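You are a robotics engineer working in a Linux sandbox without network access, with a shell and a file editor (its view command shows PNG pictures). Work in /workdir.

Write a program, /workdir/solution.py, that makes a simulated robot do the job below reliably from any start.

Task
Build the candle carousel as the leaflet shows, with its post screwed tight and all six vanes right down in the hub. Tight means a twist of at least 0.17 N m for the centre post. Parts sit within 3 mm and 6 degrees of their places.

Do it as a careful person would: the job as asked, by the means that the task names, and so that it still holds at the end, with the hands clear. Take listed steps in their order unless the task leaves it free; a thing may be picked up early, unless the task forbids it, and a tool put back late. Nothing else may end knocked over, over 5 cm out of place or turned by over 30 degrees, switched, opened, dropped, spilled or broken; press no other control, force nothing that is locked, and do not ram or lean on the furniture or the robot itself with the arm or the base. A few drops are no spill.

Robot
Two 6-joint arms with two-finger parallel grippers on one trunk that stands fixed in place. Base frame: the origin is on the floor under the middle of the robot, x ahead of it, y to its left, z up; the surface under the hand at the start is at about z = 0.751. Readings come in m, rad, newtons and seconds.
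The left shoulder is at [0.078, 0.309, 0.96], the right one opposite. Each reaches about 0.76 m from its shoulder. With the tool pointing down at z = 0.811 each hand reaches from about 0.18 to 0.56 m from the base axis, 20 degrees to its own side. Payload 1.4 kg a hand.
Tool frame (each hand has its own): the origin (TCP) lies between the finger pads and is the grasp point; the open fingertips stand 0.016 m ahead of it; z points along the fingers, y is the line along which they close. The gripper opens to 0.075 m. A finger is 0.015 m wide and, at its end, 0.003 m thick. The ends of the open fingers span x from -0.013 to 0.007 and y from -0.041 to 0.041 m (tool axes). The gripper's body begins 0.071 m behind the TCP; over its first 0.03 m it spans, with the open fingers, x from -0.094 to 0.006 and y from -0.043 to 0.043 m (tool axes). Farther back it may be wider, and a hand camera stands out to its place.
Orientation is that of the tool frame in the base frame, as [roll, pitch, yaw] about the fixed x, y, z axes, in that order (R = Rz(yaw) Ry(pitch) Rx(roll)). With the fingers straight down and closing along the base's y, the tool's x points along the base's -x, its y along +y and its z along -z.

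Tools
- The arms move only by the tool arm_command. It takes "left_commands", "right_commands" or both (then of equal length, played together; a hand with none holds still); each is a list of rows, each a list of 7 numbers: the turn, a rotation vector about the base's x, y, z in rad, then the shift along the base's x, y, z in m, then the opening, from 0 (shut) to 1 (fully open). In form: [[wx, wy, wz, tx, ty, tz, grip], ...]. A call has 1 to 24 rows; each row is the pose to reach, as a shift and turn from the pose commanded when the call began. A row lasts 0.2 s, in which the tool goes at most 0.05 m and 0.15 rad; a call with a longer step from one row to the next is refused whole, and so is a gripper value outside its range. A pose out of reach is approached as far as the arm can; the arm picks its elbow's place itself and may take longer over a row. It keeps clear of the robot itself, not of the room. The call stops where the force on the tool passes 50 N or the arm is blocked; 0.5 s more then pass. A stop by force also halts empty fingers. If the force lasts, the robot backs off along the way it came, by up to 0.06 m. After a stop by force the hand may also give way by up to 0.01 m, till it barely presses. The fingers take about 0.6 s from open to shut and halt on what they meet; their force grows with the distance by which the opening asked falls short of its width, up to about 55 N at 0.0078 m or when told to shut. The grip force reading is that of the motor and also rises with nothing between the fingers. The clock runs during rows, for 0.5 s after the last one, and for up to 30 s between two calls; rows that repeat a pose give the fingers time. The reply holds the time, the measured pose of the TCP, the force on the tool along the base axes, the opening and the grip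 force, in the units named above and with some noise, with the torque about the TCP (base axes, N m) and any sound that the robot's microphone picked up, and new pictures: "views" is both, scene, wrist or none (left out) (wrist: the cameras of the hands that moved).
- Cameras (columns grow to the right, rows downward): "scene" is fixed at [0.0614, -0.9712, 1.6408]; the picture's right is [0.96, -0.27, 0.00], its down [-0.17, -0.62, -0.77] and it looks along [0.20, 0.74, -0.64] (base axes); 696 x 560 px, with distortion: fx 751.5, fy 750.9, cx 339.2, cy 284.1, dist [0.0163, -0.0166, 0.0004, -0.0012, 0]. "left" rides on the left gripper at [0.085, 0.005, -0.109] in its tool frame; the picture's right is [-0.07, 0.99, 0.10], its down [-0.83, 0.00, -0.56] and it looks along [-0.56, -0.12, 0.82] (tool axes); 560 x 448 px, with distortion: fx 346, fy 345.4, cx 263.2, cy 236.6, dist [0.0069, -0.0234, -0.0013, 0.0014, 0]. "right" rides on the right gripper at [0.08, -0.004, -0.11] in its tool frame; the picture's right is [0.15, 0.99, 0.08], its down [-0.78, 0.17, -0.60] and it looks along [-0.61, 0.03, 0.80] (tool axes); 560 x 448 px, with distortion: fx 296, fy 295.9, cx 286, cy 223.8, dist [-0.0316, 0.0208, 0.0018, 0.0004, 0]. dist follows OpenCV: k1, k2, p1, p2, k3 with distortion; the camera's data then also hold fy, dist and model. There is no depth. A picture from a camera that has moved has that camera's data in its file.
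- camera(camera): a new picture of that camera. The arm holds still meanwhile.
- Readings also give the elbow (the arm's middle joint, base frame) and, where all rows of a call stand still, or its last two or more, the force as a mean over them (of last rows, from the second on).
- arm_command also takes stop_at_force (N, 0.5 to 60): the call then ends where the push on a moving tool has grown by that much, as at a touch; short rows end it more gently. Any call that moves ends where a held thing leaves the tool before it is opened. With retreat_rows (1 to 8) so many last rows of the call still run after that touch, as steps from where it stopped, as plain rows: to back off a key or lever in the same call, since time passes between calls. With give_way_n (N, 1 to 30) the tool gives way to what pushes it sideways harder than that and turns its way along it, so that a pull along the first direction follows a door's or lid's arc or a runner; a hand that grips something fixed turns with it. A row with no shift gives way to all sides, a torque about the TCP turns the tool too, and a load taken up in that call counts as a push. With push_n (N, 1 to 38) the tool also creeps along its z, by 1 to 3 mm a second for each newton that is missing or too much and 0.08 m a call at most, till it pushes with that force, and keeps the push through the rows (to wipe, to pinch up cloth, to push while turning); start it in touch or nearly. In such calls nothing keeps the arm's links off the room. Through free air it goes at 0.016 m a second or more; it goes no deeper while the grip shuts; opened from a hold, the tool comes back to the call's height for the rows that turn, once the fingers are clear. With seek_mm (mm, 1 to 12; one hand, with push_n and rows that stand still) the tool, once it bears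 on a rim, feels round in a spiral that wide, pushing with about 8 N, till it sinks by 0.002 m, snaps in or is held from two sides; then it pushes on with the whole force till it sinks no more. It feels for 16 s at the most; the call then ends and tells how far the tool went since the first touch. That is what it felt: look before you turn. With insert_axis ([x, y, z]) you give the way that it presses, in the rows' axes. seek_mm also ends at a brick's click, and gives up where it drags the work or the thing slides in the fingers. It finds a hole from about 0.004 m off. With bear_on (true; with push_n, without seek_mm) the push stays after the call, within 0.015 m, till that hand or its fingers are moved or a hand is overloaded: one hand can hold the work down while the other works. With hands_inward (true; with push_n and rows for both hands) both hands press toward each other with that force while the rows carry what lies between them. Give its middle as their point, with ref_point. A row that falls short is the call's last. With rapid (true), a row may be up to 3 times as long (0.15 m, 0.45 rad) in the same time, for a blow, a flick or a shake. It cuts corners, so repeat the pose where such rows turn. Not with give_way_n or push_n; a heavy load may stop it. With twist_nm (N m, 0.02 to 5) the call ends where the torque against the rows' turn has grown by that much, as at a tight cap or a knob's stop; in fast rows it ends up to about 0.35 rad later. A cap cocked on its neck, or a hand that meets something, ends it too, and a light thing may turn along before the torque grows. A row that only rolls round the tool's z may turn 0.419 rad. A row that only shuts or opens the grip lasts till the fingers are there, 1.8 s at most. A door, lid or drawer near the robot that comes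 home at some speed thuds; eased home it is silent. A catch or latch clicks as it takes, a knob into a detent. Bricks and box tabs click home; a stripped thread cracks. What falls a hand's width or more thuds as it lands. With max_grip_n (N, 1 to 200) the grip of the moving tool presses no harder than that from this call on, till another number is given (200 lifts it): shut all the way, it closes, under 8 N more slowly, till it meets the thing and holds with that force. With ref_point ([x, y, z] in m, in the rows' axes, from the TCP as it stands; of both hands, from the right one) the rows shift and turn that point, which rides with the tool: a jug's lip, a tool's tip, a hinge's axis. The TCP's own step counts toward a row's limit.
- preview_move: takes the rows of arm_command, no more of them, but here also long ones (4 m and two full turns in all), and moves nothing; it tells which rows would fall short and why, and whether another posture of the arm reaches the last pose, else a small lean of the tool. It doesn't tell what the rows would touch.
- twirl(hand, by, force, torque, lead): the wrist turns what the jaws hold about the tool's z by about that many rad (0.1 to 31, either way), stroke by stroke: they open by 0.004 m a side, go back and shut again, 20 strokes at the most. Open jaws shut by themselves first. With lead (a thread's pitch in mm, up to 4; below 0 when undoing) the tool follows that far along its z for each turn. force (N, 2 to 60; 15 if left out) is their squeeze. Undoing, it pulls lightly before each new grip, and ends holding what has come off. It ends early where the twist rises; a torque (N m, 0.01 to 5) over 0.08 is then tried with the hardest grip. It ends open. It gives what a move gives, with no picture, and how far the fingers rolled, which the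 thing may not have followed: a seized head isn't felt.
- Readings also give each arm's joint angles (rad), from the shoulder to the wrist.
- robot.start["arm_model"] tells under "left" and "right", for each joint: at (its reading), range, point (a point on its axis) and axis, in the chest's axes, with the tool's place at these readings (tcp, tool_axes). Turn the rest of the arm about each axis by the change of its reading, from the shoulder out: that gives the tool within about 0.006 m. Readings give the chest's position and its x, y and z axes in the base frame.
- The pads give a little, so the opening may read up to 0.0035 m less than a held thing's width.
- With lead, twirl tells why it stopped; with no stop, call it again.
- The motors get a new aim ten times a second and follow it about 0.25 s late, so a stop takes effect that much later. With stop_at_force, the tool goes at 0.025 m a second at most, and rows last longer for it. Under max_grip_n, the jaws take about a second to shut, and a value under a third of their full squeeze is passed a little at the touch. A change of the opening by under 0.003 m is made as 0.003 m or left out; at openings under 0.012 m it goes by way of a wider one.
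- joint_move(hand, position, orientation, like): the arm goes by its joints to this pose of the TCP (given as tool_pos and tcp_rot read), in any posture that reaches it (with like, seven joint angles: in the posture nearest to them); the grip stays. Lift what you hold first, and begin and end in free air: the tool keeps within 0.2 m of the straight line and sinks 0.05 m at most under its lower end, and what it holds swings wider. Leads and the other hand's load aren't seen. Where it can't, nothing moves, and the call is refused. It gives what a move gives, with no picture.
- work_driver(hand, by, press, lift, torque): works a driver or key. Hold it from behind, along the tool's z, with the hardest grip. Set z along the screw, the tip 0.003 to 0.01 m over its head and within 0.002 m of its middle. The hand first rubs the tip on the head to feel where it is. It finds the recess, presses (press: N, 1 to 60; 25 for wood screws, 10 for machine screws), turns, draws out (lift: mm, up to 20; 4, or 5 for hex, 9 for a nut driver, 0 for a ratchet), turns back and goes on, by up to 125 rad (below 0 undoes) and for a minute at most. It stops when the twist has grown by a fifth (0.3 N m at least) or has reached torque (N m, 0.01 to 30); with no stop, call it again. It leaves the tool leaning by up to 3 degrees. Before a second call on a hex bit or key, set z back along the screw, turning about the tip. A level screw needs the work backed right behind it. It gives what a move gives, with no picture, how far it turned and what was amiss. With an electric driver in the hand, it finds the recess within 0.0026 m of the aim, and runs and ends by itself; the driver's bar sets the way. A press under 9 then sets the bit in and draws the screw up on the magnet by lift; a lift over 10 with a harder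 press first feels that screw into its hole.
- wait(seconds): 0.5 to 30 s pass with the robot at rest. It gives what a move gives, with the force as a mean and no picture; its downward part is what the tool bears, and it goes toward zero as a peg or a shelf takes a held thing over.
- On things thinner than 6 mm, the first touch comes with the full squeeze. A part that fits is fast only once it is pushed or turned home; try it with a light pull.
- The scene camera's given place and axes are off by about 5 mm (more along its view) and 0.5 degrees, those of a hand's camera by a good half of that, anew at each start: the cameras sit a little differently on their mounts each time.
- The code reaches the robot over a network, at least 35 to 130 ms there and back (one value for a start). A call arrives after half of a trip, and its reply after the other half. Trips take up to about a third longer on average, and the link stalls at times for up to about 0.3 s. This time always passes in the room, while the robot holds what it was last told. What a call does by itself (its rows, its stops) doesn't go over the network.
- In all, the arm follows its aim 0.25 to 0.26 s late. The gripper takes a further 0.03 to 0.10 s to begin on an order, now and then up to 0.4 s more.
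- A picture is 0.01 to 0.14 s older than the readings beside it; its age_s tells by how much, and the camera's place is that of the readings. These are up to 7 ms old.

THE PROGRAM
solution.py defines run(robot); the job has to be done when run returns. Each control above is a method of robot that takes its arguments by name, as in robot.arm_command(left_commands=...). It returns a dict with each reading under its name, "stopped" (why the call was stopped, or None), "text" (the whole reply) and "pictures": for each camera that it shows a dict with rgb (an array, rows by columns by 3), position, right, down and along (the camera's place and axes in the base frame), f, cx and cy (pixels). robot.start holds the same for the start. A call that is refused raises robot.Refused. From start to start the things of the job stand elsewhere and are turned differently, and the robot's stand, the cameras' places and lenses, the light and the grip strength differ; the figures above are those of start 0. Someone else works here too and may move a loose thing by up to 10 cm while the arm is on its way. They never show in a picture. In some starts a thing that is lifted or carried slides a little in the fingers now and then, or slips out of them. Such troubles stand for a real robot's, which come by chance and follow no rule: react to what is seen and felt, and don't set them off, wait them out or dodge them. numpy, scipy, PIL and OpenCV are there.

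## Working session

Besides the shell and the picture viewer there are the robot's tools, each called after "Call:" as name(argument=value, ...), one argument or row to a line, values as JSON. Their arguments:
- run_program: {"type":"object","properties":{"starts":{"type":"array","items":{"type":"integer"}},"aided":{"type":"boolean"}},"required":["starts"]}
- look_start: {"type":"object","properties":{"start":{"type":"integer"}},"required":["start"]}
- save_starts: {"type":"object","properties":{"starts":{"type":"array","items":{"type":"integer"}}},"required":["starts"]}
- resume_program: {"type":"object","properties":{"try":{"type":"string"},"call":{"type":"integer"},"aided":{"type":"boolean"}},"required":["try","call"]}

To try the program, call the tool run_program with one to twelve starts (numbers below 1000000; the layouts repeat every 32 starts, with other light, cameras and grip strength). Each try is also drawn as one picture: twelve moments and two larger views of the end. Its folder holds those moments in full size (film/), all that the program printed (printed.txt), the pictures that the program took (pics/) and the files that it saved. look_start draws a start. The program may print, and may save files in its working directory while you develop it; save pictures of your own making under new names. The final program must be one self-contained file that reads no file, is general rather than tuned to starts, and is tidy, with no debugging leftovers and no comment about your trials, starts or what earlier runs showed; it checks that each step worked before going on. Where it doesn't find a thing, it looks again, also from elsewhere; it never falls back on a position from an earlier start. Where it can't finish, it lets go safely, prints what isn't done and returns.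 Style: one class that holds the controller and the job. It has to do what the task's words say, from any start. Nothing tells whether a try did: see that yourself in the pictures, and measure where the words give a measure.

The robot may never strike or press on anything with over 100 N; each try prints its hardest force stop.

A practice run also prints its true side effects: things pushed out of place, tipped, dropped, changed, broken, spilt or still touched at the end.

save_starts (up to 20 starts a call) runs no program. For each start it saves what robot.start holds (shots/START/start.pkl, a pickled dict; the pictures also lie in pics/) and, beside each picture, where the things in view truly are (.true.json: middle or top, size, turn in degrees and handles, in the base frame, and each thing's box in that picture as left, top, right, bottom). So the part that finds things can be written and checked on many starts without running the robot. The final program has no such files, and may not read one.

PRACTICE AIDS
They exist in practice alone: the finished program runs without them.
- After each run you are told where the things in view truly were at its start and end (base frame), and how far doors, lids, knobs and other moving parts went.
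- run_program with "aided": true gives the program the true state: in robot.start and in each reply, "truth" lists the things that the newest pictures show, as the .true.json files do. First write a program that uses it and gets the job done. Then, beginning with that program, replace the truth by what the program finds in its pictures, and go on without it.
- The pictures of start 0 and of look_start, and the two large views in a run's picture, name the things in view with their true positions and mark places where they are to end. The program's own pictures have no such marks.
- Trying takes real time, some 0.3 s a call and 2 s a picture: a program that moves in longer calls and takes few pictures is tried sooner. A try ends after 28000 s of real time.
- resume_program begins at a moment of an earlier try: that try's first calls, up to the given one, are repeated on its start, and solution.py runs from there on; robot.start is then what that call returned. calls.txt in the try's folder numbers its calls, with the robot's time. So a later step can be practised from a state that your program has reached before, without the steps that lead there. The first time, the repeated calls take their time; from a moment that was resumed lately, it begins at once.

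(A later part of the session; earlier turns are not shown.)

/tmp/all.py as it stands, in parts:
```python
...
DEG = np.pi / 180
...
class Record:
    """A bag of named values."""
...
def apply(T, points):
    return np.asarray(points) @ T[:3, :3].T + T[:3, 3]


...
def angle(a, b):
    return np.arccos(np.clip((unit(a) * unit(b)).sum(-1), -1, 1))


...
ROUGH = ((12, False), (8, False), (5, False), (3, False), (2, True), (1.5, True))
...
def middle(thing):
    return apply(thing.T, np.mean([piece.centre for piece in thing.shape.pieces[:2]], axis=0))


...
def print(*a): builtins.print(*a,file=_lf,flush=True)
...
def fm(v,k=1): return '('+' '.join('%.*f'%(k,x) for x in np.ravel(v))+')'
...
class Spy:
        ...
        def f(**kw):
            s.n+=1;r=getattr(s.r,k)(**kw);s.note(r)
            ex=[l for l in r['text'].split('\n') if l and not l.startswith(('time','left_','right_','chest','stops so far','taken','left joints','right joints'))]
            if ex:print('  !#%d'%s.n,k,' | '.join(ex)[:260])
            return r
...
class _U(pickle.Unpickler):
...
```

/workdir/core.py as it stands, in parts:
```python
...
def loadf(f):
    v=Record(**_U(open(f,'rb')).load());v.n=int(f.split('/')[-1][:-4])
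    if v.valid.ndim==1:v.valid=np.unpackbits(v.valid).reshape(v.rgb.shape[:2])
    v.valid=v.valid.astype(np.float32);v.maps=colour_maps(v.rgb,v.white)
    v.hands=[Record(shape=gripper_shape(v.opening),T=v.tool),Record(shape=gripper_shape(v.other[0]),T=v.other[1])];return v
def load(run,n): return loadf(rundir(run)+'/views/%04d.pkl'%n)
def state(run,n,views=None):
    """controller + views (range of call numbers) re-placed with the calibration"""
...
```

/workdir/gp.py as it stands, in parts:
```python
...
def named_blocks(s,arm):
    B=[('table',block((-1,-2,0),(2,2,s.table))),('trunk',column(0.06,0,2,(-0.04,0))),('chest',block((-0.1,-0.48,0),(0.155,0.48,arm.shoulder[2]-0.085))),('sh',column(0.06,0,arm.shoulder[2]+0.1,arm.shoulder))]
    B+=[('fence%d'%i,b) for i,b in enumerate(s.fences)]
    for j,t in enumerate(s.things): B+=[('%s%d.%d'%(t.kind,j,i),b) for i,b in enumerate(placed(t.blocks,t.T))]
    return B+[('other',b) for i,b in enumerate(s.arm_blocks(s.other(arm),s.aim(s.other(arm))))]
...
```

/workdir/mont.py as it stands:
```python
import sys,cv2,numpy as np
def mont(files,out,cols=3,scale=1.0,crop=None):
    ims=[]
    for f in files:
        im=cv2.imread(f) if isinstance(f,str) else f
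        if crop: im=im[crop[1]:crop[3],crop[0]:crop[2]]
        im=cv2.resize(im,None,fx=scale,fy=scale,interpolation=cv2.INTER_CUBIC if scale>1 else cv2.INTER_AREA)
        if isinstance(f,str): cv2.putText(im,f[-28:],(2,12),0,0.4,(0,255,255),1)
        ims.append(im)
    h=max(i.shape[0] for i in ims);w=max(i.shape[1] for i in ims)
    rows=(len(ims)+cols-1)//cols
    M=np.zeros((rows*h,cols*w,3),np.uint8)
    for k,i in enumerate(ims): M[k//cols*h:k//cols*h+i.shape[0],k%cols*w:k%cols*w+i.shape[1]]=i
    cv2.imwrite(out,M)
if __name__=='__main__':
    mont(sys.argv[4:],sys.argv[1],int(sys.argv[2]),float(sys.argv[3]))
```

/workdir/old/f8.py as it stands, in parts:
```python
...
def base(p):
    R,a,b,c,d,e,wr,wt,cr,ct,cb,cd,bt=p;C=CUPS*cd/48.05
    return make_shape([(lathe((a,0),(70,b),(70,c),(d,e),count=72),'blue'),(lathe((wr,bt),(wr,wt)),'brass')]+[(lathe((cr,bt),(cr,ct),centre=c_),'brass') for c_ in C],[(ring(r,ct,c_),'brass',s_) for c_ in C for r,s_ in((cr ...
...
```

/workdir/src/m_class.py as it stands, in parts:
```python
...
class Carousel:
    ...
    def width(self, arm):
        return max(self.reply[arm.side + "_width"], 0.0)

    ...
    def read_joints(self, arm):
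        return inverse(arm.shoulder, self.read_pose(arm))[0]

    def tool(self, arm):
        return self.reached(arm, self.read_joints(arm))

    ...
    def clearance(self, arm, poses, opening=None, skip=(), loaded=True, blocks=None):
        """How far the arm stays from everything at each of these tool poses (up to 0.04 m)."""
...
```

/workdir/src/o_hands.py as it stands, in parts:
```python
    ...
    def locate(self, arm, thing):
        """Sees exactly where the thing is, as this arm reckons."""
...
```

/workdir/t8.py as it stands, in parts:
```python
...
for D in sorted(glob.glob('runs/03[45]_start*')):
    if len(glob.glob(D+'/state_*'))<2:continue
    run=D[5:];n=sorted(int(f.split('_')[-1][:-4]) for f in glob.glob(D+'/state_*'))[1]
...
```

```bash
cd /workdir && cat > pv.py <<'E'
# pv.py size cols run:n,n,... -> v/a.png (snapshots by call number; a-b ranges allowed)
import glob,cv2,sys,os,numpy as np
size,cols=int(sys.argv[1]),int(sys.argv[2]);F=[]
for a in sys.argv[3:]:
    r,ns=a.split(':');D=sorted(glob.glob('/workdir/runs/%s'%(r if '_' in r else '*_start'+r)))[-1]
    for n in ns.split(','):
        for k in range(int(n.split('-')[0]),int(n.split('-')[-1])+1):F+=glob.glob(D+'/views/%04d_*.jpg'%k)
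I=[cv2.resize(cv2.imread(f),(size,size),interpolation=cv2.INTER_AREA) for f in F];I+=[I[0]*0]*(-len(I)%cols)
if os.path.exists('/workdir/v/a.png'):os.remove('/workdir/v/a.png')
cv2.imwrite('/workdir/v/a.png',np.vstack([np.hstack(I[i:i+cols]) for i in range(0,len(I),cols)]))
E
for a in "10 1000 1011" "11 858 870" "11 1140 1153" "12 830 842" "13 670 685" "14 855 874" "14 925 940" "15 740 749" "15 1222 1230"; do set -- $a; echo == $1; ./lr 036_start$1 $2 $3 ' at |Setback'; done; python3 pv.py 330 6 10:1010,1011 11:869,870,1152,1153 12:841,842 13:684,685 14:939,940 15:748,749,1229,1230,1100 10:1053
```

```text
== 10
#1002 meas vane h4.3 (-2.5 -0.4) (-0.7 0.3 1.5) m0.87 0.70 lag(0.7 -0.7 2.6) F(-3 -2 20) w3.1 P-155
#1005 meas vane h3.5 (-1.7 -0.2) (-0.3 -1.3 2.5) m0.84 0.66 lag(-2.7 -2.3 -1.8) F(-1 -1 25) w3.1 P-157
#1008 meas vane h3.2 (-0.3 -0.4) (-1.1 0.2 0.8) m0.85 0.68 lag(-1.4 -0.1 1.3) F(-4 -2 29) w3.1 P-159
#1011 meas vane h0.9 (0.1 -0.4) (-1.8 2.7 5.0) m0.25 0.50 lag(-1.2 -0.0 0.8) F(-2 -1 36) w3.1 P-159
== 11
#861 meas vane h19.2 (0.0 0.4) (0.3 -0.1 -0.1) m0.88 0.78 lag(-0.2 0.1 0.2) F(1 -0 -0) w2.8 P160
#864 meas vane h15.4 (-0.6 0.6) (0.3 -4.0 2.0) m0.88 0.77 lag(0.2 1.2 3.6) F(-0 0 2) w2.8 P158
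#867 meas vane h15.4 (-0.7 0.5) (0.3 -4.1 1.9) m0.86 0.79 lag(0.4 1.3 3.6) F(-0 1 1) w2.7 P158
#870 meas vane h1.6 (-4.8 -0.3) (-1.7 1.6 -0.5) m0.47 0.71 lag(-1.1 0.5 5.7) F(-1 0 9) w2.7 P158
== 11
#1141 meas vane h11.2 (0.2 -0.1) (-0.2 -1.2 -1.7) m0.86 0.77 lag(-1.5 -0.3 11.2) F(-2 1 11) w2.7 P162
#1144 meas vane h6.5 (0.5 0.3) (0.4 -0.1 -0.7) m0.93 0.86 lag(-1.2 0.0 6.8) F(-1 0 17) w2.7 P162
#1147 meas vane h-0.6 (0.6 0.2) (0.0 -0.7 -0.5) m0.91 0.81 lag(-0.9 -0.5 -0.7) F(0 0 22) w2.7 P162
#1153 meas vane h0.6 (-0.2 -1.9) (-1.6 -3.2 -3.7) m0.75 0.54 lag(1.0 0.1 -1.2) F(1 -2 -0) w12.7 P162
#1153 END real 2213 cpu 155 {'post': 1, 'candle': 4, 'hub': 1, 'vane': 5}
== 12
#830 meas vane h17.1 (0.4 -0.0) (-0.1 -1.0 -0.7) m0.81 0.87 lag(0.6 0.4 4.6) F(1 -0 2) w3.0 P161
#833 meas vane h17.4 (-0.1 -0.4) (-0.5 -1.4 -1.3) m0.92 0.86 lag(1.1 1.0 4.4) F(0 0 1) w3.0 P161
#836 meas vane h14.0 (0.2 -0.2) (0.3 -1.4 -1.5) m0.90 0.87 lag(-0.0 -0.0 12.2) F(-1 0 12) w3.0 P162
#839 meas vane h10.0 (0.2 -0.2) (0.5 -2.0 -1.1) m0.83 0.89 lag(-0.6 0.1 10.1) F(-2 1 18) w3.0 P163
#842 meas vane h-0.5 (-1.6 0.0) (1.4 3.7 -7.1) m0.36 0.86 lag(-1.9 1.3 -1.2) F(-0 0 22) w3.0 P164
== 13
#670 meas vane h3.7 (0.6 -0.6) (-0.5 -0.4 -2.6) m0.81 0.84 lag(-0.7 -1.2 3.8) F(-1 2 23) w2.6 P-150
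#673 meas vane h4.0 (0.3 -0.9) (-1.2 -0.8 -1.5) m0.92 0.86 lag(-1.0 0.7 -1.7) F(-1 1 24) w2.6 P-148
#676 meas vane h4.1 (0.1 -0.8) (-0.8 -0.5 -1.7) m0.96 0.85 lag(0.2 -1.3 3.9) F(-2 2 32) w2.6 P-147
#679 meas vane h4.0 (0.2 -0.8) (-0.7 -0.5 -1.7) m0.94 0.85 lag(-0.4 -0.9 4.2) F(-2 2 35) w3.0 P-146
#685 meas vane h2.8 (-0.4 -0.2) (0.5 2.0 -0.5) m0.90 0.90 lag(0.6 1.1 -0.9) F(-2 2 -1) w12.9 P-145
== 14
#855 meas vane h16.2 (0.8 -0.4) (-0.9 -2.5 1.4) m0.90 0.83 lag(1.0 -0.4 3.4) F(1 -1 3) w3.2 P-12
#858 meas vane h16.2 (0.8 -0.3) (-0.9 -2.6 1.5) m0.89 0.84 lag(1.3 -0.2 3.2) F(0 -0 1) w3.2 P-12
#861 meas vane h14.1 (1.1 -0.2) (-0.4 -1.8 0.4) m0.89 0.83 lag(0.9 0.2 13.6) F(0 -1 10) w3.2 P-13
#864 meas vane h10.9 (1.0 -0.3) (-0.3 6.3 0.8) m0.90 0.83 lag(2.8 -1.2 8.7) F(1 1 17) w3.2 P-13
#867 meas vane h11.5 (1.3 -0.5) (-1.1 5.7 0.4) m0.86 0.83 lag(1.2 0.6 5.0) F(-2 1 22) w3.0 P-14
#870 meas vane h13.0 (1.1 -1.5) (-2.9 5.6 0.4) m0.82 0.83 lag(3.0 -0.9 3.0) F(-1 1 27) w3.2 P-14
#873 meas vane h10.4 (1.4 -1.1) (-0.6 2.8 -0.3) m0.73 0.83 lag(3.6 -2.1 2.1) F(-1 1 31) w3.2 P-14
 !#874 arm_command stopped in row 20 (left hand): the arm was blocked (hand on something outside); the commanded pose is now the measured one
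== 14
#928 meas vane h11.3 (0.3 -0.1) (2.0 6.3 -0.3) m0.88 0.82 lag(-0.6 -0.3 -1.0) F(-1 0 -1) w2.9 P-13
#931 meas vane h10.8 (1.2 -0.3) (-0.7 -4.9 0.6) m0.89 0.79 lag(0.1 -0.9 8.7) F(-1 0 12) w2.9 P-13
#934 meas vane h9.8 (-0.0 -0.2) (-0.2 3.1 0.2) m0.85 0.80 lag(4.3 -0.9 6.9) F(1 1 17) w2.9 P-14
#937 meas vane h10.2 (0.4 -0.2) (0.3 3.8 0.2) m0.84 0.79 lag(0.6 -0.1 4.3) F(-1 1 23) w2.9 P-13
#940 meas vane h9.7 (1.3 -0.4) (-0.5 3.1 1.1) m0.79 0.41 lag(3.0 0.2 2.1) F(-1 1 25) w2.9 P-13
#940 END real 1778 cpu 139 {'post': 1, 'candle': 4, 'hub': 1, 'vane': 0}
== 15
#741 meas vane h19.6 (-0.3 0.3) (4.1 -1.8 -0.6) m0.57 0.89 lag(-0.8 -0.3 -2.4) F(1 -1 1) w3.2 P39
#745 meas vane h19.5 (-0.1 -0.2) (-1.7 2.2 0.4) m0.85 0.91 lag(0.3 0.0 0.2) F(2 0 0) w3.2 P39
#749 meas vane h19.2 (0.9 0.3) (4.1 -1.4 2.9) m0.48 0.90 lag(-0.2 -0.3 -0.2) F(1 0 -0) w3.2 P39
== 15
#1227 meas vane h19.6 (-0.1 -0.2) (-0.2 0.2 -0.3) m0.78 0.83 lag(0.1 -0.0 -0.4) F(1 1 1) w3.1 P170
#1230 meas vane h11.4 (0.9 0.3) (2.6 -7.1 -0.7) m0.43 0.80 lag(-0.0 0.7 3.9) F(1 1 2) w3.1 P170
```

View /workdir/v/a.png

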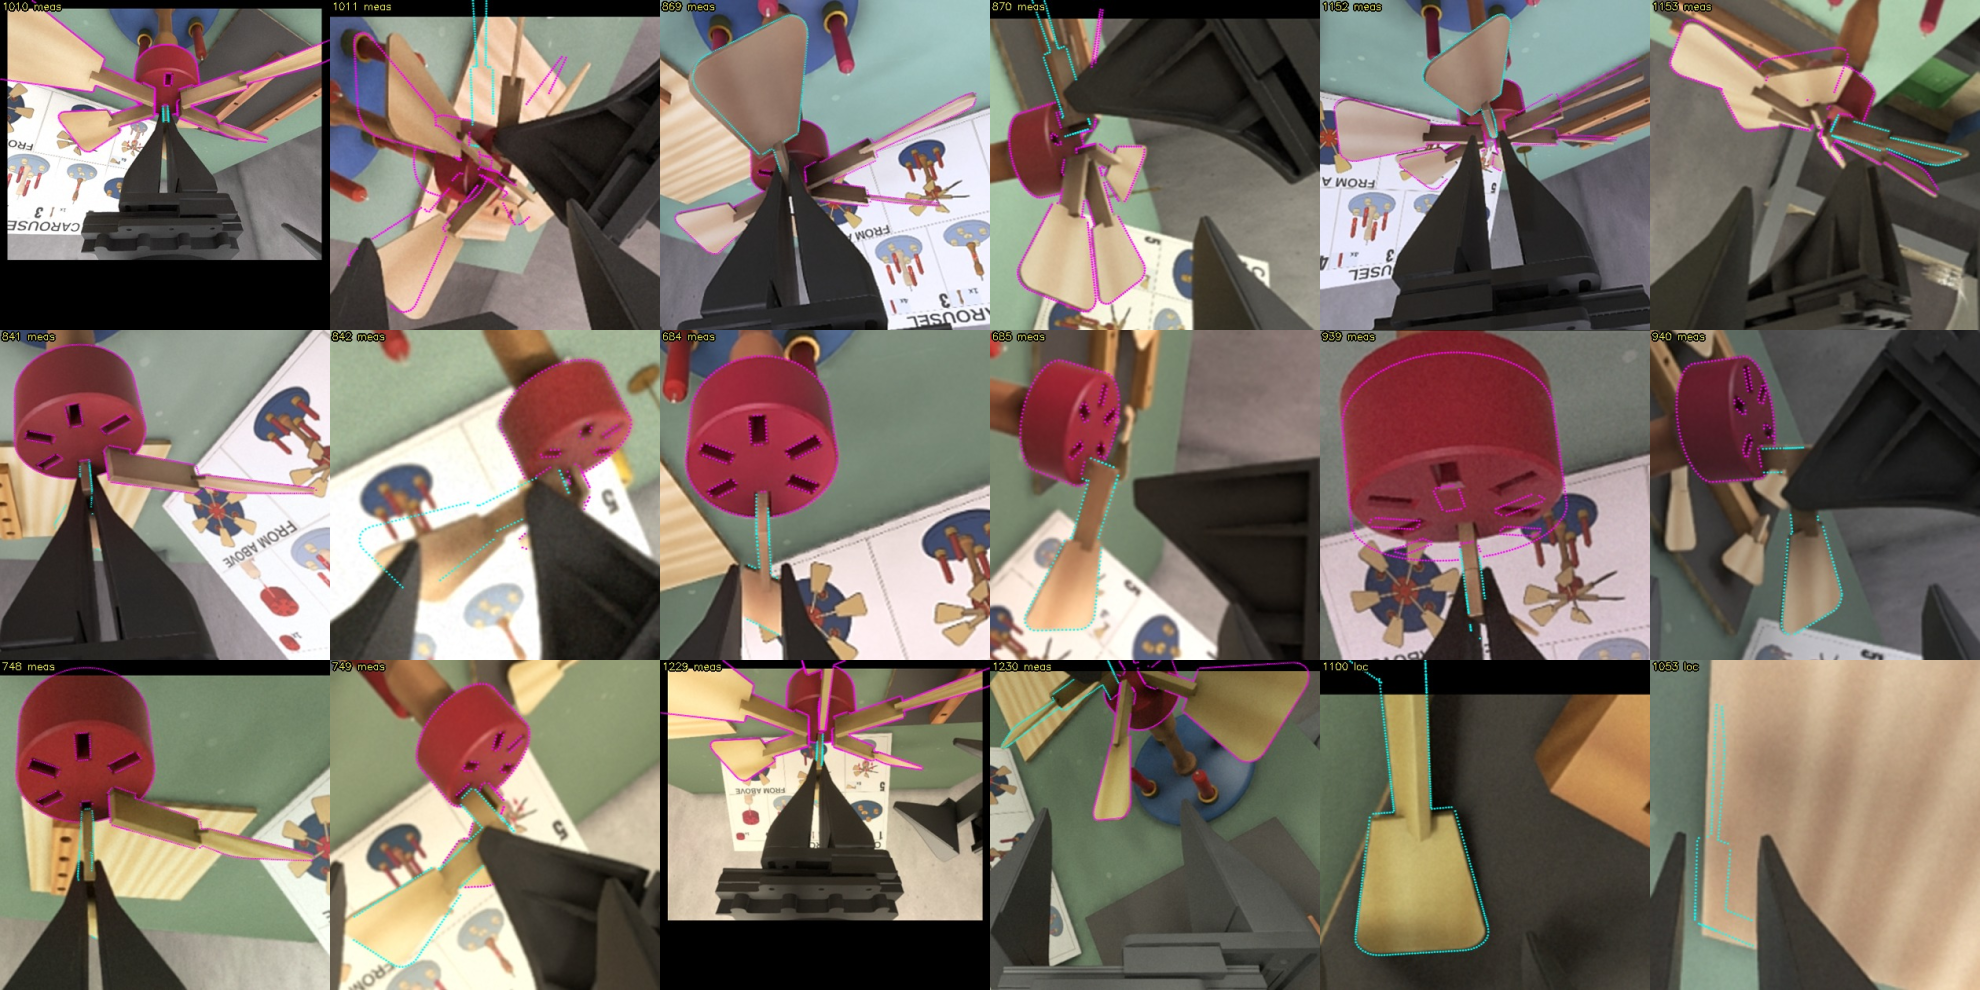

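```bash
cd /workdir && export OMP_NUM_THREADS=1 && cat > ps.py <<'E'
# vane pushes: F:h/pitch
import sys,glob,re
for D in sorted(glob.glob('/workdir/runs/'+sys.argv[1])):
    o=[];cur=[]
    for l in open(D+'/out.txt'):
        m=re.search(r'meas vane h(\S+) \(\S+ \S+\) \(\S+ (\S+) \S+\) .* F\(\S+ \S+ (\S+)\) w(\S+)',l)
        if m and float(m[3])>5:cur.append('%s:%.0f/%.0f'%(m[3],float(m[1]),float(m[2])))
        if 'CHECKPOINT' in l or 'END' in l:
            if cur:o.append(' '.join(cur) if len(sys.argv)>2 else cur[-1].split('/')[0]);cur=[]
    print(D[14:],' | '.join(o))
E
python3 ps.py '03[45]*'; python3 ps.py '036*' all; python3 - <<'E'
from core import *
for n in (857,860,863,866,869,872,927,930,933,936,939):
    v=load('036_start14',n);hub=[t for t in v.things if t.kind=='hub'][0];p=max([t for t in v.things if t.kind=='vane'],key=lambda t:t.T[2,3]);H=hub.T@p.seat;g=inv(p.T)@v.tool
    print(n,'hub pitch %.1f vane %.1f'%(-np.arcsin(H[2,0])/DEG,-np.arcsin(p.T[2,0])/DEG),'lean %.1f'%(angle(g[:3,2],-Z)/DEG),'tip',fm(apply(g,[0,0,.016])*1e3),'hubz %.1f'%(hub.T[2,3]*1e3),[t['tilt'] for t in v.truth if t['name'].endswith('hub')])
E
```

```text
034_start0 20:0 | 21:-0 | 21:-0 | 20:-1 | 20:-0 | 22:-0
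034_start1 
034_start2 
034_start3 
034_start4 
034_start5 14:-0 | 24:-1 | 21:-0 | 26:-0 | 6:-1 | 28:-0 | 14:0
034_start6 8:-1 | 8:-0 | 6:-0 | 8:-0 | 14:-0 | 14:-1 | 14:-0
034_start7 7:-0 | 9:-0 | 14:-0 | 7:-0
035_start1 21:0 | 13:-1
035_start1031 
035_start19 14:-1
035_start2 
035_start23 38:1
035_start4 8:0 | 16:-1 | 15:-0 | 15:-1 | 9:-0 | 7:0
035_start8 6:-1 | 8:-1 | 6:-1 | 15:-1
036_start10 11:13/-2 14:2/-2 22:-0/1 | 9:13/-3 15:8/-0 21:0/-1 | 11:14/-1 19:10/1 21:-1/0 | 10:13/-1 14:1/-0 21:-0/-0 | 12:17/-2 18:11/-4 20:4/0 25:4/-1 29:3/0 36:1/3
036_start11 10:5/0 14:-1/-0 | 7:2/-1 12:-0/-1 | 8:-0/-2 | 7:2/-2 15:-0/1 | 9:2/2 | 8:4/-3 14:2/-1 22:6/2 | 6:-0/-0 | 11:11/-1 17:6/-0 22:-1/-1
036_start12 12:13/-2 16:8/-1 22:-0/-1 | 12:14/-1 18:10/-2 22:-0/4 | 8:-0/-0 | 10:14/-3 16:7/-1 21:1/-1 25:-0/-2 | 10:14/-1 18:10/1 21:-0/0
036_start13 12:12/-3 15:4/-1 23:4/-0 24:4/-1 32:4/-0 35:4/-0 | 7:-0/-1 | 11:12/-2 15:3/0 22:-0/-0 | 12:12/1 19:8/1 21:-1/-0 | 10:9/-0 14:-0/-1 | 9:11/0 16:0/-0 | 13:12/-2 19:10/-1 20:1/1 27:-0/1
036_start14 10:14/-2 17:11/6 22:12/6 27:13/6 31:10/3 | 12:11/-5 17:10/3 23:10/4 25:10/3
036_start15 10:11/-2 14:-0/-1 | 11:14/-3 18:11/-2 20:0/0 | 10:9/-1 17:-0/-0 | 11:11/-3 16:4/-2 20:-0/-1 | 10:12/-3 15:0/0 | 10:12/-3 14:1/-0 21:1/-0
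036_start9 8:-0/-1 | 6:2/-2 14:-0/-0 | 6:-0/-0 | 10:0/-2 | 8:7/-1 14:-0/-0 | 8:12/-6 13:-0/-0
857 hub pitch 3.0 vane 0.5 lean 21.4 tip (11.2 0.0 -7.3) hubz 903.3 [3]
860 hub pitch 3.1 vane 1.6 lean 21.3 tip (11.2 0.1 -7.4) hubz 903.3 [3]
863 hub pitch 3.3 vane 1.8 lean 21.3 tip (11.0 0.0 -7.3) hubz 901.4 [3]
866 hub pitch 3.6 vane 3.0 lean 29.4 tip (11.9 -0.1 -8.0) hubz 900.8 [3]
869 hub pitch 4.8 vane 4.0 lean 36.9 tip (13.7 0.1 -9.8) hubz 897.2 [3]
872 hub pitch 5.7 vane 4.9 lean 44.3 tip (16.3 0.8 -13.8) hubz 892.6 [3]
927 hub pitch 3.2 vane 10.1 lean 29.3 tip (13.2 -0.4 -3.0) hubz 901.7 [3]
930 hub pitch 3.2 vane 2.7 lean 28.7 tip (15.6 0.0 -4.2) hubz 903.5 [7]
933 hub pitch 7.1 vane 5.8 lean 28.3 tip (15.3 0.0 -4.4) hubz 901.3 [8]
936 hub pitch 9.1 vane 8.9 lean 34.6 tip (17.3 0.1 -4.6) hubz 900.3 [10]
939 hub pitch 11.5 vane 10.8 lean 41.0 tip (17.7 -0.0 -5.5) hubz 897.6 [11]
```

```bash
cd /workdir && cat src/c_vision.py
```

```text
# ---------------------------------------------------------------- pictures

ROUGH = ((12, False), (8, False), (5, False), (3, False), (2, True), (1.5, True))
CLOSE = ROUGH[1:]
FINE = ROUGH[3:]


def step(x):
    return 0.5 + 0.5 * np.tanh(x / 2)


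def colour_maps(rgb, white):
    """How much each pixel looks like each stuff, in steps of 1/200."""
    logs = np.log(cv2.GaussianBlur(rgb.astype(np.float32), (0, 0), 0.8) / white + 6)
    warm, yellow, light = logs[..., 0] - logs[..., 1], logs[..., 1] - logs[..., 2], logs.max(2)
    red, not_green = step((warm - 0.8 * yellow - 0.3) / 0.04), step((warm + 0.06) / 0.015)
    glare = step((rgb[..., :2].min(2) - 243.0) / 3)
    wood = np.maximum(step((warm + yellow + 0.12 * (light - 5) - 0.105) / 0.02) * not_green, glare)
    paper = step((light - 5.05) / 0.06) * step((0.02 - yellow) / 0.02) * step((warm + 0.1) / 0.015)
    maps = {"red": step((warm - 0.3 * yellow - 0.34) / 0.03),
            "ruddy": step((warm - 0.8 * yellow - 0.17) / 0.04) * step((warm - 0.25) / 0.04),
            "blue": step((-yellow - 0.17) / 0.04),
            "green": (1 - not_green) * step((yellow + 0.08) / 0.02),
            "brass": step((yellow - 0.3) / 0.08) * step((0.8 * yellow - warm) / 0.05),
            "brown": step((warm - 0.2) / 0.025) * step((0.42 - warm + 0.8 * yellow) / 0.04),
            "pale": wood * (1 - red),
            "slate": not_green,
            "white": cv2.morphologyEx(paper, cv2.MORPH_CLOSE, np.ones((61, 61), np.uint8)),
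            "dark": np.clip(5 - light, 0, 1.2)}
    return {stuff: np.rint(200 * image).astype(np.uint8) for stuff, image in maps.items()}


def likeness(view, stuff, pixels=None):
    """How much these pixels, or all of them, look like the stuff."""
    return (view.maps[stuff] if pixels is None else sample(view.maps[stuff], pixels)) / np.float32(200)


def camera_pose(picture):
    return frame(picture["position"], np.array(picture["along"]), np.array(picture["right"]))


def make_view(picture, white=np.ones(3, np.float32)):
    """A picture freed of its lens distortion, with its colour maps and its camera's pose."""
    focal = np.array([picture["f"], picture.get("fy", picture["f"])])
    centre = np.array([picture["cx"], picture["cy"]])
    K = np.array([[focal[0], 0, centre[0]], [0, focal[1], centre[1]], [0, 0, 1]])
    height, width = picture["rgb"].shape[:2]
    dist = np.array(picture.get("dist", np.zeros(5)), float)
    u, v = cv2.initUndistortRectifyMap(K, dist, None, K, (width, height), cv2.CV_32FC1)
    rgb = cv2.remap(np.asarray(picture["rgb"], np.uint8), u, v, cv2.INTER_CUBIC, borderMode=cv2.BORDER_REPLICATE)
    valid = ((u > 1) & (u < width - 2) & (v > 1) & (v < height - 2)).astype(np.float32)
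    return Record(rgb=rgb, valid=valid, focal=focal, centre=centre, T=camera_pose(picture),
                  maps=colour_maps(rgb, white), hands=[])


def project(view, points):
    p = apply(inv(view.T), points)
    return p[..., :2] / np.maximum(p[..., 2:], 0.005) * view.focal + view.centre


def rays(view, pixels):
    flat = (np.asarray(pixels) - view.centre) / view.focal
    return unit(np.concatenate([flat, np.ones_like(flat[..., :1])], -1)) @ view.T[:3, :3].T


def on_level(view, pixels, z):
    """Where the pixels' rays meet the height z."""
    ray = rays(view, pixels)
    return view.T[:3, 3] + ray * (z - view.T[2, 3]) / np.minimum(ray[..., 2:], -1e-3)


def sample(image, pixels):
    pixels = pixels.astype(np.float32)
    return cv2.remap(image, pixels[..., 0], pixels[..., 1], cv2.INTER_LINEAR).astype(np.float32)


def silhouette(view, things, stuff=False):
    """Mask of the things in the picture; with stuff, only where that stuff shows."""
    mask = np.zeros(view.valid.shape, np.uint8)
    for thing in things:
        for piece in thing.shape.pieces:
            corners = apply(thing.T, piece.corners)
            if apply(inv(view.T), corners)[:, 2].max() > 0.01:
                hull = cv2.convexHull((project(view, corners).clip(-2e4, 2e4) * 16).astype(np.int32))
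                cv2.fillConvexPoly(mask, hull, int(stuff in (False, piece.stuff)), shift=4)
    return mask


def first_hit(piece, eye, ends, swell=0.0):
    """How far along the ways from eye to ends (1: at the end) each enters the piece; inf where it misses."""
    way = ends - eye
    hit = np.full(len(way), np.inf)
    near = norm(np.cross(unit(way), piece.centre - eye), axis=1) < piece.radius + 2 * swell
    if near.any():
        slope = way[near] @ piece.planes[:, :3].T + 1e-15
        part = (swell - piece.planes[:, :3] @ eye - piece.planes[:, 3]) / slope
        enter, leave = np.where(slope < 0, part, 0).max(1), np.where(slope > 0, part, np.inf).min(1)
        hit[near] = np.where(enter < leave, enter, np.inf)
    return hit


def outline(view, thing, others, gap):
    """Points on the thing's visible edges (in its own frame), their picture normals and their items."""
    items = thing.shape.pieces + thing.shape.marks
    points, normals, owner = [np.zeros((0, 3))], [np.zeros((0, 2))], [np.zeros(0, int)]
    for k, item in enumerate(items):
        if item.stuff is None:
            continue
        pixels = project(view, apply(thing.T, item.corners))
        a = cv2.convexHull(pixels.astype(np.float32), returnPoints=False)[:, 0]
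        b = np.roll(a, -1)
        length = norm(pixels[b] - pixels[a], axis=1)
        along, ends = unit(pixels[b] - pixels[a]), np.cumsum(length)
        at = np.arange(gap / 2, min(ends[-1], 2500), gap)
        before, side, after = (np.searchsorted(ends, (at + d) % max(ends[-1], 1e-9)) for d in (-1.5, 0, 1.5))
        straight = (along[before] * along[after]).sum(1) > 0.7
        at, side = at[straight], side[straight]
        part = ((ends[side] - at) / length[side])[:, None]
        points.append(item.corners[a[side]] * part + item.corners[b[side]] * (1 - part))
        normals.append(along[side, ::-1] * [1, -1])
        owner.append(np.full(len(at), k))
    points, normals, owner = np.vstack(points), np.vstack(normals), np.concatenate(owner)
    camera = inv(thing.T) @ view.T
    eye = camera[:3, 3]
    far = norm(points - eye, axis=1)
    beside = points + normals @ camera[:3, :2].T * (2 * far / view.focal[0])[:, None]
    keep = np.ones(len(points), bool)
    for k, piece in enumerate(thing.shape.pieces):
        alike = np.array([item.stuff == piece.stuff for item in items])[owner]
        covered = first_hit(piece, eye, points) < 1 - 0.4 * MM / far
        merged = first_hit(piece, eye, beside) < np.where(alike, np.inf, 1 - 4 * MM / far)
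        keep &= (owner == k) | ~(covered | merged & (owner < len(thing.shape.pieces)))
    total = max(keep.sum(), 1)
    for other in others:
        into = inv(other.T) @ thing.T
        start, ends = apply(into, eye), apply(into, points)
        for piece in other.shape.pieces:
            keep &= first_hit(piece, start, ends, 0.8 * MM) > 1 - 2 * MM / far
    return points[keep], normals[keep], owner[keep], total


def find_edges(view, thing, others, reach, sharp):
    """Seeks each outline point's edge across the outline: by the stuff's colour map or, sharp, by any contrast."""
    points, normals, owner, total = outline(view, thing, others + view.hands, 2 if sharp else 3)
    if len(points) == 0:
        return Record(points=points, normals=normals, pixels=normals, weight=np.zeros(0), total=total)
    items = thing.shape.pieces + thing.shape.marks
    pixels = project(view, apply(thing.T, points))
    offsets = np.arange(-reach - 3, reach + 3.01, 0.5)
    lines = pixels[:, None] + offsets[:, None] * normals[:, None]
    stuff = np.zeros(lines.shape[:2])
    for k in np.unique(owner):
        stuff[owner == k] = items[k].sign * likeness(view, items[k].stuff, lines[owner == k])
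    count = len(offsets) - 12
    score = sum(stuff[:, 6 - j:6 - j + count] - stuff[:, 6 + j:6 + j + count] for j in (2, 4, 6)) / 3
    weight, likely = np.clip((score.max(1) - 0.2) / 0.4, 0, 1), 1.0
    if sharp:
        likely = 0.25 + (stuff[:, 3:-9] - stuff[:, 9:-3]).clip(0, 1)
        rgb = sum(sample(view.rgb, lines + d * normals[:, None, ::-1] * [1, -1]) for d in (-1, 0, 1)) / 3
        score = norm(rgb[:, 8:-4] + rgb[:, 7:-5] - rgb[:, 5:-7] - rgb[:, 4:-8], axis=2) / 2
        weight = np.clip((score.max(1) - 6) / 25, 0, 1) * (0.3 + 0.7 * weight)
    offsets, row = offsets[6:-6], np.arange(len(points))
    best = (score * likely * np.exp(-0.35 * (offsets / reach) ** 2)).argmax(1)
    for _ in range(2):
        best = best.clip(1, count - 2)
        best += np.stack([score[row, best + d] for d in (-1, 0, 1)]).argmax(0) - 1
    weight = weight * ((best > 0) & (best < count - 1))
    best = best.clip(1, count - 2)
    left, top, right = (score[row, best + d] for d in (-1, 0, 1))
    offset = offsets[best] + 0.5 * np.clip(0.5 * (left - right) / np.minimum(left - 2 * top + right, -1e-6), -1, 1)
    seen = sample(view.valid, lines).min(1) > 0.99
    return Record(points=points[seen], normals=normals[seen], weight=weight[seen], total=total,
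                  pixels=(pixels + offset[:, None] * normals)[seen])


def fit(views, things, others=(), passes=ROUGH, view_doubt=(0.4 * DEG, 1.5 * MM)):
    """Moves the things till their outlines lie on the pictures' edges.

    Each thing's doubt (six spreads in its own frame) ties it to the pose it came with. The first
    view counts as exact; the others' cameras may give by view_doubt. Sets each thing's match (the
    share of its visible outline that found an edge), seen (the share that is visible) and spread.
    """
    views = [Record(**vars(view)) for view in views]
    bodies = list(things) + views[1:]
    anchors = [body.T for body in bodies]
    ties = np.concatenate([thing.doubt for thing in things] + [np.repeat(view_doubt, 3)] * (len(views) - 1)) ** -2.0
    for reach, sharp in passes:
        found = [(i, j, find_edges(view, thing, [o for o in [*things, *others] if o is not thing], reach, sharp))
                 for i, thing in enumerate(things) for j, view in enumerate(views)]
        for width in max(reach / 4, 0.5) * np.array([2, 1, 1]):
            H = np.diag(ties)
            g = ties * np.concatenate([twist(inv(body.T) @ anchor) for body, anchor in zip(bodies, anchors)])
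            for i, j, edges in found:
                view = views[j]
                into = inv(view.T) @ things[i].T
                p = apply(into, edges.points)
                edges.miss = ((edges.pixels - p[:, :2] / p[:, 2:] * view.focal - view.centre) * edges.normals).sum(1)
                pull = edges.normals * view.focal / p[:, 2:]
                pull = np.c_[pull, -(pull * p[:, :2]).sum(1) / p[:, 2]]
                J = np.zeros((len(p), len(ties)))
                J[:, 6 * i:6 * i + 6] = np.c_[np.cross(edges.points, pull @ into[:3, :3]), pull @ into[:3, :3]]
                if j:
                    column = 6 * (len(things) + j - 1)
                    J[:, column:column + 6] = -np.c_[np.cross(p, pull), pull]
                weight = edges.weight / (width ** 2 + edges.miss ** 2) / 3
                H += J.T @ (J * weight[:, None])
                g += J.T @ (weight * edges.miss)
            for body, change in zip(bodies, np.linalg.solve(H, g).reshape(-1, 6)):
                body.T = body.T @ pose(change[:3], change[3:])
    covariance = inv(H)
    for i, thing in enumerate(things):
        mine = [edges for k, _, edges in found if k == i]
        good = np.concatenate([(abs(edges.miss) < 1) & (edges.weight > 0.2) for edges in mine])
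        thing.match, thing.support = good.sum() / max(len(good), 12), 2 * good.sum() - len(good)
        thing.seen = max(len(edges.points) / edges.total for edges in mine)
        thing.spread = covariance[6 * i:6 * i + 6, 6 * i:6 * i + 6]
    return views


def filled(view, thing, others):
    """How much of the thing's visible bulk shows its stuff."""
    stuff, eye = thing.shape.pieces[0].stuff, view.T[:3, 3]
    dots = np.vstack([apply(thing.T, piece.centre + part * (piece.corners - piece.centre))
                      for piece in thing.shape.pieces if piece.stuff == stuff for part in (0.3, 0.6)])
    free = sample(view.valid, project(view, dots[None]))[0] > 0.99
    for other in [thing, *others, *view.hands]:
        for piece in other.shape.pieces:
            if other is not thing or piece.stuff != stuff:
                free &= first_hit(piece, apply(inv(other.T), eye), apply(inv(other.T), dots), 1 * MM) > 1
    return (likeness(view, stuff, project(view, dots[None]))[0] @ free + 3) / (free.sum() + 3)


def slide_onto(view, thing, stuff, reach):
    """Moves the thing across the picture, by up to reach pixels, onto the best patch of its stuff."""
    inner = silhouette(view, [thing], stuff)
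    outer = cv2.dilate(inner, np.ones((11, 11), np.uint8))
    x, y, w, h = cv2.boundingRect(outer)
    if w == 0:
        return
    evidence = (likeness(view, stuff) - 0.5) * view.valid * (1 - silhouette(view, view.hands))
    evidence = np.pad(evidence.astype(np.float32), reach)[y:y + h + 2 * reach, x:x + w + 2 * reach]
    score = cv2.matchTemplate(evidence, (2.0 * inner - outer).astype(np.float32)[y:y + h, x:x + w], cv2.TM_CCORR)
    middle = np.array([x + w / 2, y + h / 2])
    old, new = rays(view, [middle, middle + cv2.minMaxLoc(score)[3] - reach])
    thing.T = about(view.T[:3, 3], np.cross(old, new)) @ thing.T


def spin_onto(views, thing, span):
    """Turns the thing about its own axis, within this span, till its pieces and marks show their stuffs."""
    angles = np.arange(-span / 2, span / 2, 2 * DEG)
    turns, score = pose(angles[:, None] * Z), -0.1 * abs(angles)
    for item in thing.shape.pieces + thing.shape.marks:
        dots = (item.corners + item.corners.mean(0)) / 2 @ np.swapaxes(turns[:, :3, :3], 1, 2)
        for view in views if item.stuff else ():
            score += item.sign * likeness(view, item.stuff, project(view, apply(thing.T, dots))).mean(1)
    thing.T = thing.T @ turns[score.argmax()]


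def doubt(lean, turn, across, along=None):
    """Spreads of a pose in its own frame, from degrees and millimetres; turn and along are about its z."""
    return np.array([lean * DEG, lean * DEG, turn * DEG, across * MM, across * MM, (along or across) * MM])
```

```bash
cd /workdir && export OMP_NUM_THREADS=1 && cat > hs.py <<'E'
# holds at the first push: tip place in the vane's frame
from core import *
import re
for D in sorted(glob.glob('/workdir/runs/'+sys.argv[1])):
    o=[];n=0;done=0
    for l in open(D+'/out.txt'):
        if 'CHECKPOINT install' in l:n=0;done=0
        if re.search('grasp .* vane',l):n+=1
        m=re.search(r'#(\d+) .*meas vane .* F\(\S+ \S+ (\S+)\) w',l)
        if m and float(m[2])>5 and not done:
            done=1;v=Record(**_U(open(D+'/views/%04d.pkl'%(int(m[1])-1),'rb')).load());p=max([t for t in v.things if t.kind=='vane'],key=lambda t:t.T[2,3]);g=inv(p.T)@v.tool
            o.append('RRR'[:n-1]+fm(apply(g,[-.0015,0,.011])[::2]*1e3,0))
    if o:print(D[14:],*o)
E
python3 hs.py '03[456]*'; ./lr 036_start15 1095 1101; ./lr 036_start14 60 200 ' at |locate'; ./lr 036_start12 600 700 'meas|locate'; ./lr 036_start10 1012 1270 'locate|meas'
```

```text
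#1096 locate vane (2.5 -1.1 2.0)d (-4.2 -6.6 3.4)mm m0.85 err(-12 12 1) tilt 30/31 dyaw 4
#1098 locate vane (-1.6 0.2 -2.2)d (0.5 5.9 0.1)mm m0.60 err(-9 14 -1) tilt 31/31 dyaw 2
#1100 locate vane (-0.0 -0.0 0.0)d (-0.0 0.0 -0.0)mm m0.53 err(-9 14 -1) tilt 31/31 dyaw 2
Setback: the vane isn't where it was seen.
#1100 at install > fetch > pick > reach_for > reach_for > locate > locate
#65 grasp right base cost 1.5 r0 w20 lean 23 slack 0.69 lag(-0.3 0.6 0.1) F(-2 -0 1) w37.9
#71 CHECKPOINT tune_arms
#101 cal (1.101772594411063, 12, 14) scale 1.037 [1.05] err(1 7 -2) tilt 0/0
Setback: no room for the left arm.
#135 map 16 missing {} edge 0.21 base (0.383 0.034 0.752) 0.76
 vane (0.43 0.16 0.76) 0.93 err(-3 12 -11) tilt 33/33 dyaw 1
 vane (0.28 0.16 0.77) 0.97 err(-1 10 -4) tilt 31/31 dyaw 1
#166 cal (1.1702048046632068, 14, 14) scale 1.039 [1.05] err(0 10 -3) tilt 0/0
Setback: the left arm fell short.
#611 CHECKPOINT install hub
#617 grasp right hub cost 1.7 r0 w51 lean 30 slack 0.74 lag(0.4 -0.1 0.6) F(0 0 1) w69.2
#621 held (-0.0 -0.0 -0.1)d (-0.9 0.4 0.6)mm m0.91 lag(-0.6 0.1 -2.1) F(0 1 -2) w50.0
#621 seat 0 cost 0.6
#622 at install > start_part > bring_over > travel > play > send
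#641 seat 0 cost 0.6
#643 held (0.0 0.0 0.0)d (-0.0 -0.0 0.0)mm m0.91 lag(0.9 -1.8 1.5) F(3 1 1) w0.0
Setback: the hub isn't in the fingers as it was taken.
#643 at install > start_part > bring_over > see_hold > see_hold
#681 map 11 missing {} edge 0.21 base (0.362 -0.016 0.743) 0.86
#692 grasp right hub cost 1.7 r0 w51 lean 30 slack 0.83 lag(-0.7 0.0 -0.5) F(-1 0 0) w69.9
#696 held (-0.0 0.2 0.0)d (0.1 -0.1 0.4)mm m0.90 lag(-2.3 -0.3 -3.1) F(-1 -0 -0) w50.5
#696 seat 0 cost 0.6
#698 held (-0.0 -0.0 0.1)d (0.1 -0.0 0.0)mm m0.92 lag(0.8 -1.3 -3.8) F(1 2 0) w50.5
#1051 map 7 missing {} edge 0.27 base (0.388 -0.011 0.749) 0.87
 vane (0.56 -0.23 0.75) 0.67 err(109 -190 -185) tilt 99/4 dyaw -52
Setback: the vane isn't where it was seen.
#1104 map 6 missing {'vane': 1} edge 0.27 base (0.389 -0.007 0.750) 0.88
#1154 map 6 missing {'vane': 1} edge 0.27 base (0.389 -0.007 0.750) 0.92
#1203 map 6 missing {'vane': 1} edge 0.27 base (0.391 -0.007 0.751) 0.92
#1210 grasp left vane cost 9.3 r2 w47 lean 33 slack 0.53 lag(0.2 -0.7 0.5) F(-1 1 0) w64.4
#1214 held (0.0 -0.5 -0.3)d (-0.3 0.6 0.5)mm m0.97 lag(-0.3 1.9 -2.1) F(-1 1 -0) w45.7
#1215 at install > fetch > hand_over > travel > play > send
#1268 map 7 missing {} edge 0.27 base (0.389 -0.010 0.749) 0.89
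 vane (0.56 0.05 0.75) 0.86 err(-8 -9 -5) tilt 152/151 dyaw -1
 vane (0.55 0.06 0.77) 0.58 err(-14 2 5) tilt 31/151 dyaw 3
Setback: no hand can take hold of the vane.
#1270 at install > fetch > pick > reach_for > reach_for
#1270 END real 2601 cpu 270 {'post': 1, 'candle': 4, 'hub': 1, 'vane': 4}Traceback (most recent call last):
  File "/workdir/hs.py", line 11, in <module>
    done=1;v=Record(**_U(open(D+'/views/%04d.pkl'%(int(m[1])-1),'rb')).load());p=max([t for t in v.things if t.kind=='vane'],key=lambda t:t.T[2,3]);g=inv(p.T)@v.tool
                      ^^
NameError: name '_U' is not defined
```

```bash
cd /workdir && export OMP_NUM_THREADS=1 && echo "def raw(f): return Record(**_U(open(f,'rb')).load())" >> core.py && sed -i "s/v=Record(\*\*_U(open(D+'\/views\/%04d.pkl'%(int(m\[1\])-1),'rb')).load())/v=raw(D+'\/views\/%04d.pkl'%(int(m[1])-1))/" hs.py && python3 hs.py '03[456]*'; grep -h '!#183' runs/036_start14/out.txt; cat > /tmp/a.py <<'E'
import sys;sys.path.insert(0,'/workdir')
from core import *
import gp
for n in (101,183):
    s,V,TR=state('036_start14',n);a=s.left;print(fm(s.tool(a)[:3,3],2),fm(s.read_joints(a),2),fm(s.tool(s.right)[:3,3],2),fm(s.bench[:3,3],2),[fm(b.T[:3,3]-b.half,2) for b in s.fences[-1:]])
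    B=gp.named_blocks(s,a);r=[s.clearance(a,s.tool(a)[None],blocks=[b])[0] for n,b in B];print([(B[k][0],round(r[k]*1e3,1)) for k in np.argsort(r)[:3]])
s,V,TR=state('036_start12',622);print(s.width(s.right),s.reply['right_grasp_force'])
E
python3 /tmp/a.py; python3 pv.py 400 4 15:1096,1098,1100 10:1214
```

```text
034_start0 (9 3) (5 5) (9 1) (9 1) (8 -1) RRR(1 6)
034_start5 (6 7) (5 7) (9 2) (10 0) (10 0) (9 2)
034_start6 (10 1) (8 3) (7 3) (8 2) (8 1) (8 1)
034_start7 (9 3) (8 1) RRR(7 3) R(8 1)
035_start1 R(9 1) (9 1)
035_start19 (10 2)
035_start23 (11 -1)
035_start4 (9 1) (9 3) R(10 2) RR(9 2) RR(8 0) RR(8 3)
035_start8 (5 3) (8 2)
036_start10 (10 1) (9 -0) (10 1) (9 0) RRR(4 3)
036_start11 (9 2) (8 2) (8 1) (7 2) (7 2) (8 2)
036_start12 (8 2) (7 2) (10 2) (9 1)
036_start13 (14 -5) (10 1) (8 1) (7 2) R(7 3) RR(8 3)
036_start14 (11 -2)
036_start15 (6 2) (6 2) (8 1) RRR(6 2) RRR(5 3) RRR(6 4)
036_start9 (7 2) (10 -1) (9 2) (11 1) RR(7 2) RR(5 3)
  !#183 arm_command left hand out of reach, approached as far as the arm can: row 2 (row 2: joint 4 at its end (1 is at the shoulder); short by 0.012 m and 0.017 rad)
(0.32 0.36 1.01) (0.20 -0.10 1.76 1.19 -0.01 0.01) (0.33 -0.35 1.02) (0.21 -0.12 0.74) ['(-0.75 0.43 0.74)']
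[('fence4', -8.6), ('table', 40.0), ('chest', 40.0)]
(0.38 0.30 1.01) (0.01 0.37 1.24 1.53 0.00 -0.29) (0.33 -0.35 1.02) (0.21 -0.12 0.74) ['(-0.75 0.43 0.74)']
[('fence4', 36.2), ('table', 40.0), ('chest', 40.0)]
0.0236 0.0
```

View /workdir/v/a.png

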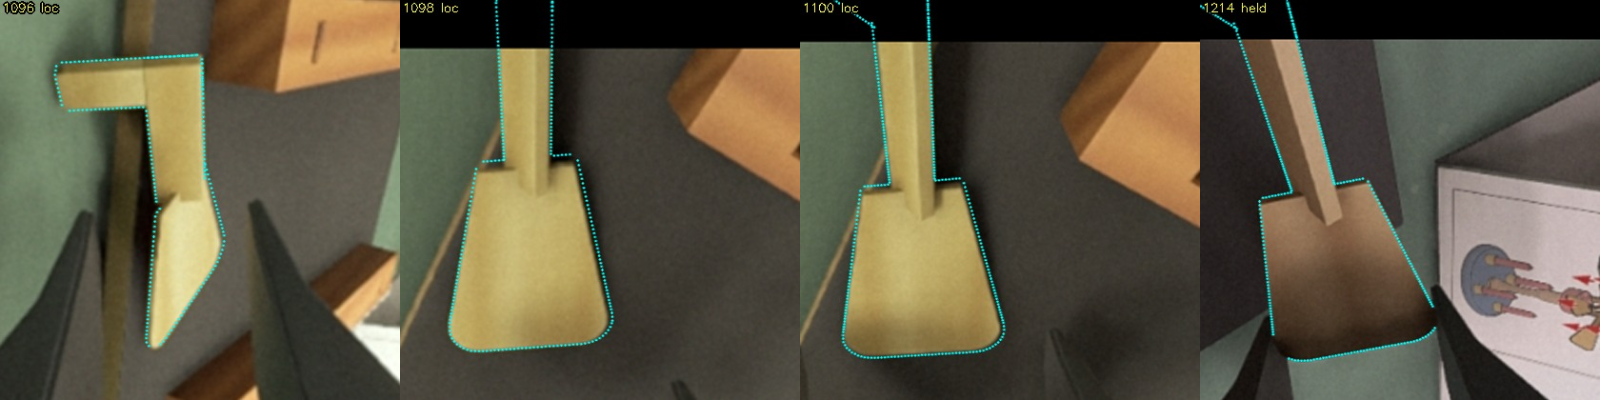

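```bash
cd /workdir && export OMP_NUM_THREADS=1 && cat > rg.py <<'E'
# offline replays of locate / measure
from core import *
import core,re,copy
def ctl(D):
    n=sorted(int(f.split('_')[-1][:-4]) for f in glob.glob(D+'/state_*'))[-1];s=state(os.path.basename(D),n)[0]
    for a in s.arms:a.load=None;a.push=0
    return s
def setup(s,v):
    s.things=v.things;s.base=[t for t in v.things if t.kind=='base'][0];H=[t for t in v.things if t.kind=='hub'];s.hub=H[0] if H else None
    s.fitted={'vane':[0]*(bool(H) and len(H[0].shape.pieces)>1),'candle':[0]*any(p.stuff=='red' for p in s.base.shape.pieces)}
def near(v,kind):return min([t for t in v.things if t.kind==kind],key=lambda t:norm(middle(t)-apply(v.tool,.03*Z)))
def locates(pat,kinds,every=1,below=.8):
    k=0
    for D in sorted(glob.glob('/workdir/runs/'+pat)):
        s=None
        for l in open(D+'/out.txt'):
            m=re.search(r'#(\d+) \S+ +locate (%s) .* m(\d\.\d+)'%kinds,l)
            if m:
                k+=1
                if k%every and float(m[3])>below:continue
                s=s or ctl(D);v=loadf(D+'/views/%04d.pkl'%int(m[1]));setup(s,v);s.look=lambda a:v
                yield D[14:].replace('_start','/')+'#'+m[1],s,v,near(v,m[2])
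def episodes(pat,kinds):
    for D in sorted(glob.glob('/workdir/runs/'+pat)):
        E=[[]]
        for l in open(D+'/out.txt'):
            m=re.search(r'#(\d+) \S+ +meas (%s) .* m(\d\.\d+) (\S+) .* F\(\S+ \S+ (\S+)\)'%kinds,l)
            if m:E[-1].append((int(m[1]),m[2],min(float(m[3]),float(m[4])),float(m[5])))
            elif E[-1] and not l.startswith('  !'):E.append([])
        for e in E:
            if e:yield D,e
E
cat > t1.py <<'E'
from rg import *
F,T=False,True
VAR={'old':ROUGH,'a':((12,F),(8,F),(5,F),(3,F),(3.5,T),(2,T),(1.5,T)),'b':((12,F),(8,F),(5,F),(4,T),(2.5,T),(1.5,T)),'c':((12,F),(8,F),(5,F),(5,T),(3,T),(2,T),(1.5,T))}
R=[]
for name,s,v,t in locates('03[456]*','vane|candle|post',6):
    T0=t.T;r=[]
    for k,P in VAR.items():
        core.ROUGH=P;t.T=T0
        try:s.locate(s.left,t);r.append(t.match)
        except Setback:r.append(0)
    R.append(r)
    if np.ptp(r)>.1:print(name,t.kind,fm(r,2))
R=np.array(R);print(len(R),R.mean(0),(R==0).sum(0),(R<.7).sum(0))
E
time python3 t1.py
```

```text
034/0#551 vane (0.75 0.88 0.88 0.88)
034/0#595 vane (0.82 0.80 0.90 0.90)
034/0#657 vane (0.74 0.75 0.74 0.87)
034/0#846 vane (0.84 0.89 0.79 0.85)
034/6#802 vane (0.00 0.73 0.72 0.76)
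034/7#916 vane (0.72 0.83 0.83 0.81)
035/19#939 vane (0.00 0.92 0.94 0.91)
035/4#1285 vane (0.79 0.99 0.98 0.98)
036/12#429 candle (0.63 0.74 0.73 0.78)
036/12#735 vane (0.79 0.90 0.91 0.90)
036/12#996 vane (0.75 1.00 1.00 1.00)
036/15#678 vane (0.76 0.88 0.87 0.88)
036/15#725 vane (0.61 0.84 0.83 0.84)
036/15#868 vane (0.71 0.92 0.92 0.92)
036/15#872 vane (0.58 0.86 0.87 0.87)
036/15#1098 vane (0.60 0.97 0.96 1.00)
036/15#1100 vane (0.00 0.99 0.98 0.98)
036/15#1168 vane (0.77 0.79 0.78 0.88)
036/15#1170 vane (0.77 0.95 0.89 0.90)
036/9#650 vane (0.75 0.96 0.96 0.96)
137 [0.814 0.861 0.86  0.865] [6 3 3 3] [15  7  7  7]
real	0m34.641s
user	0m33.879s
sys	0m0.543s
```

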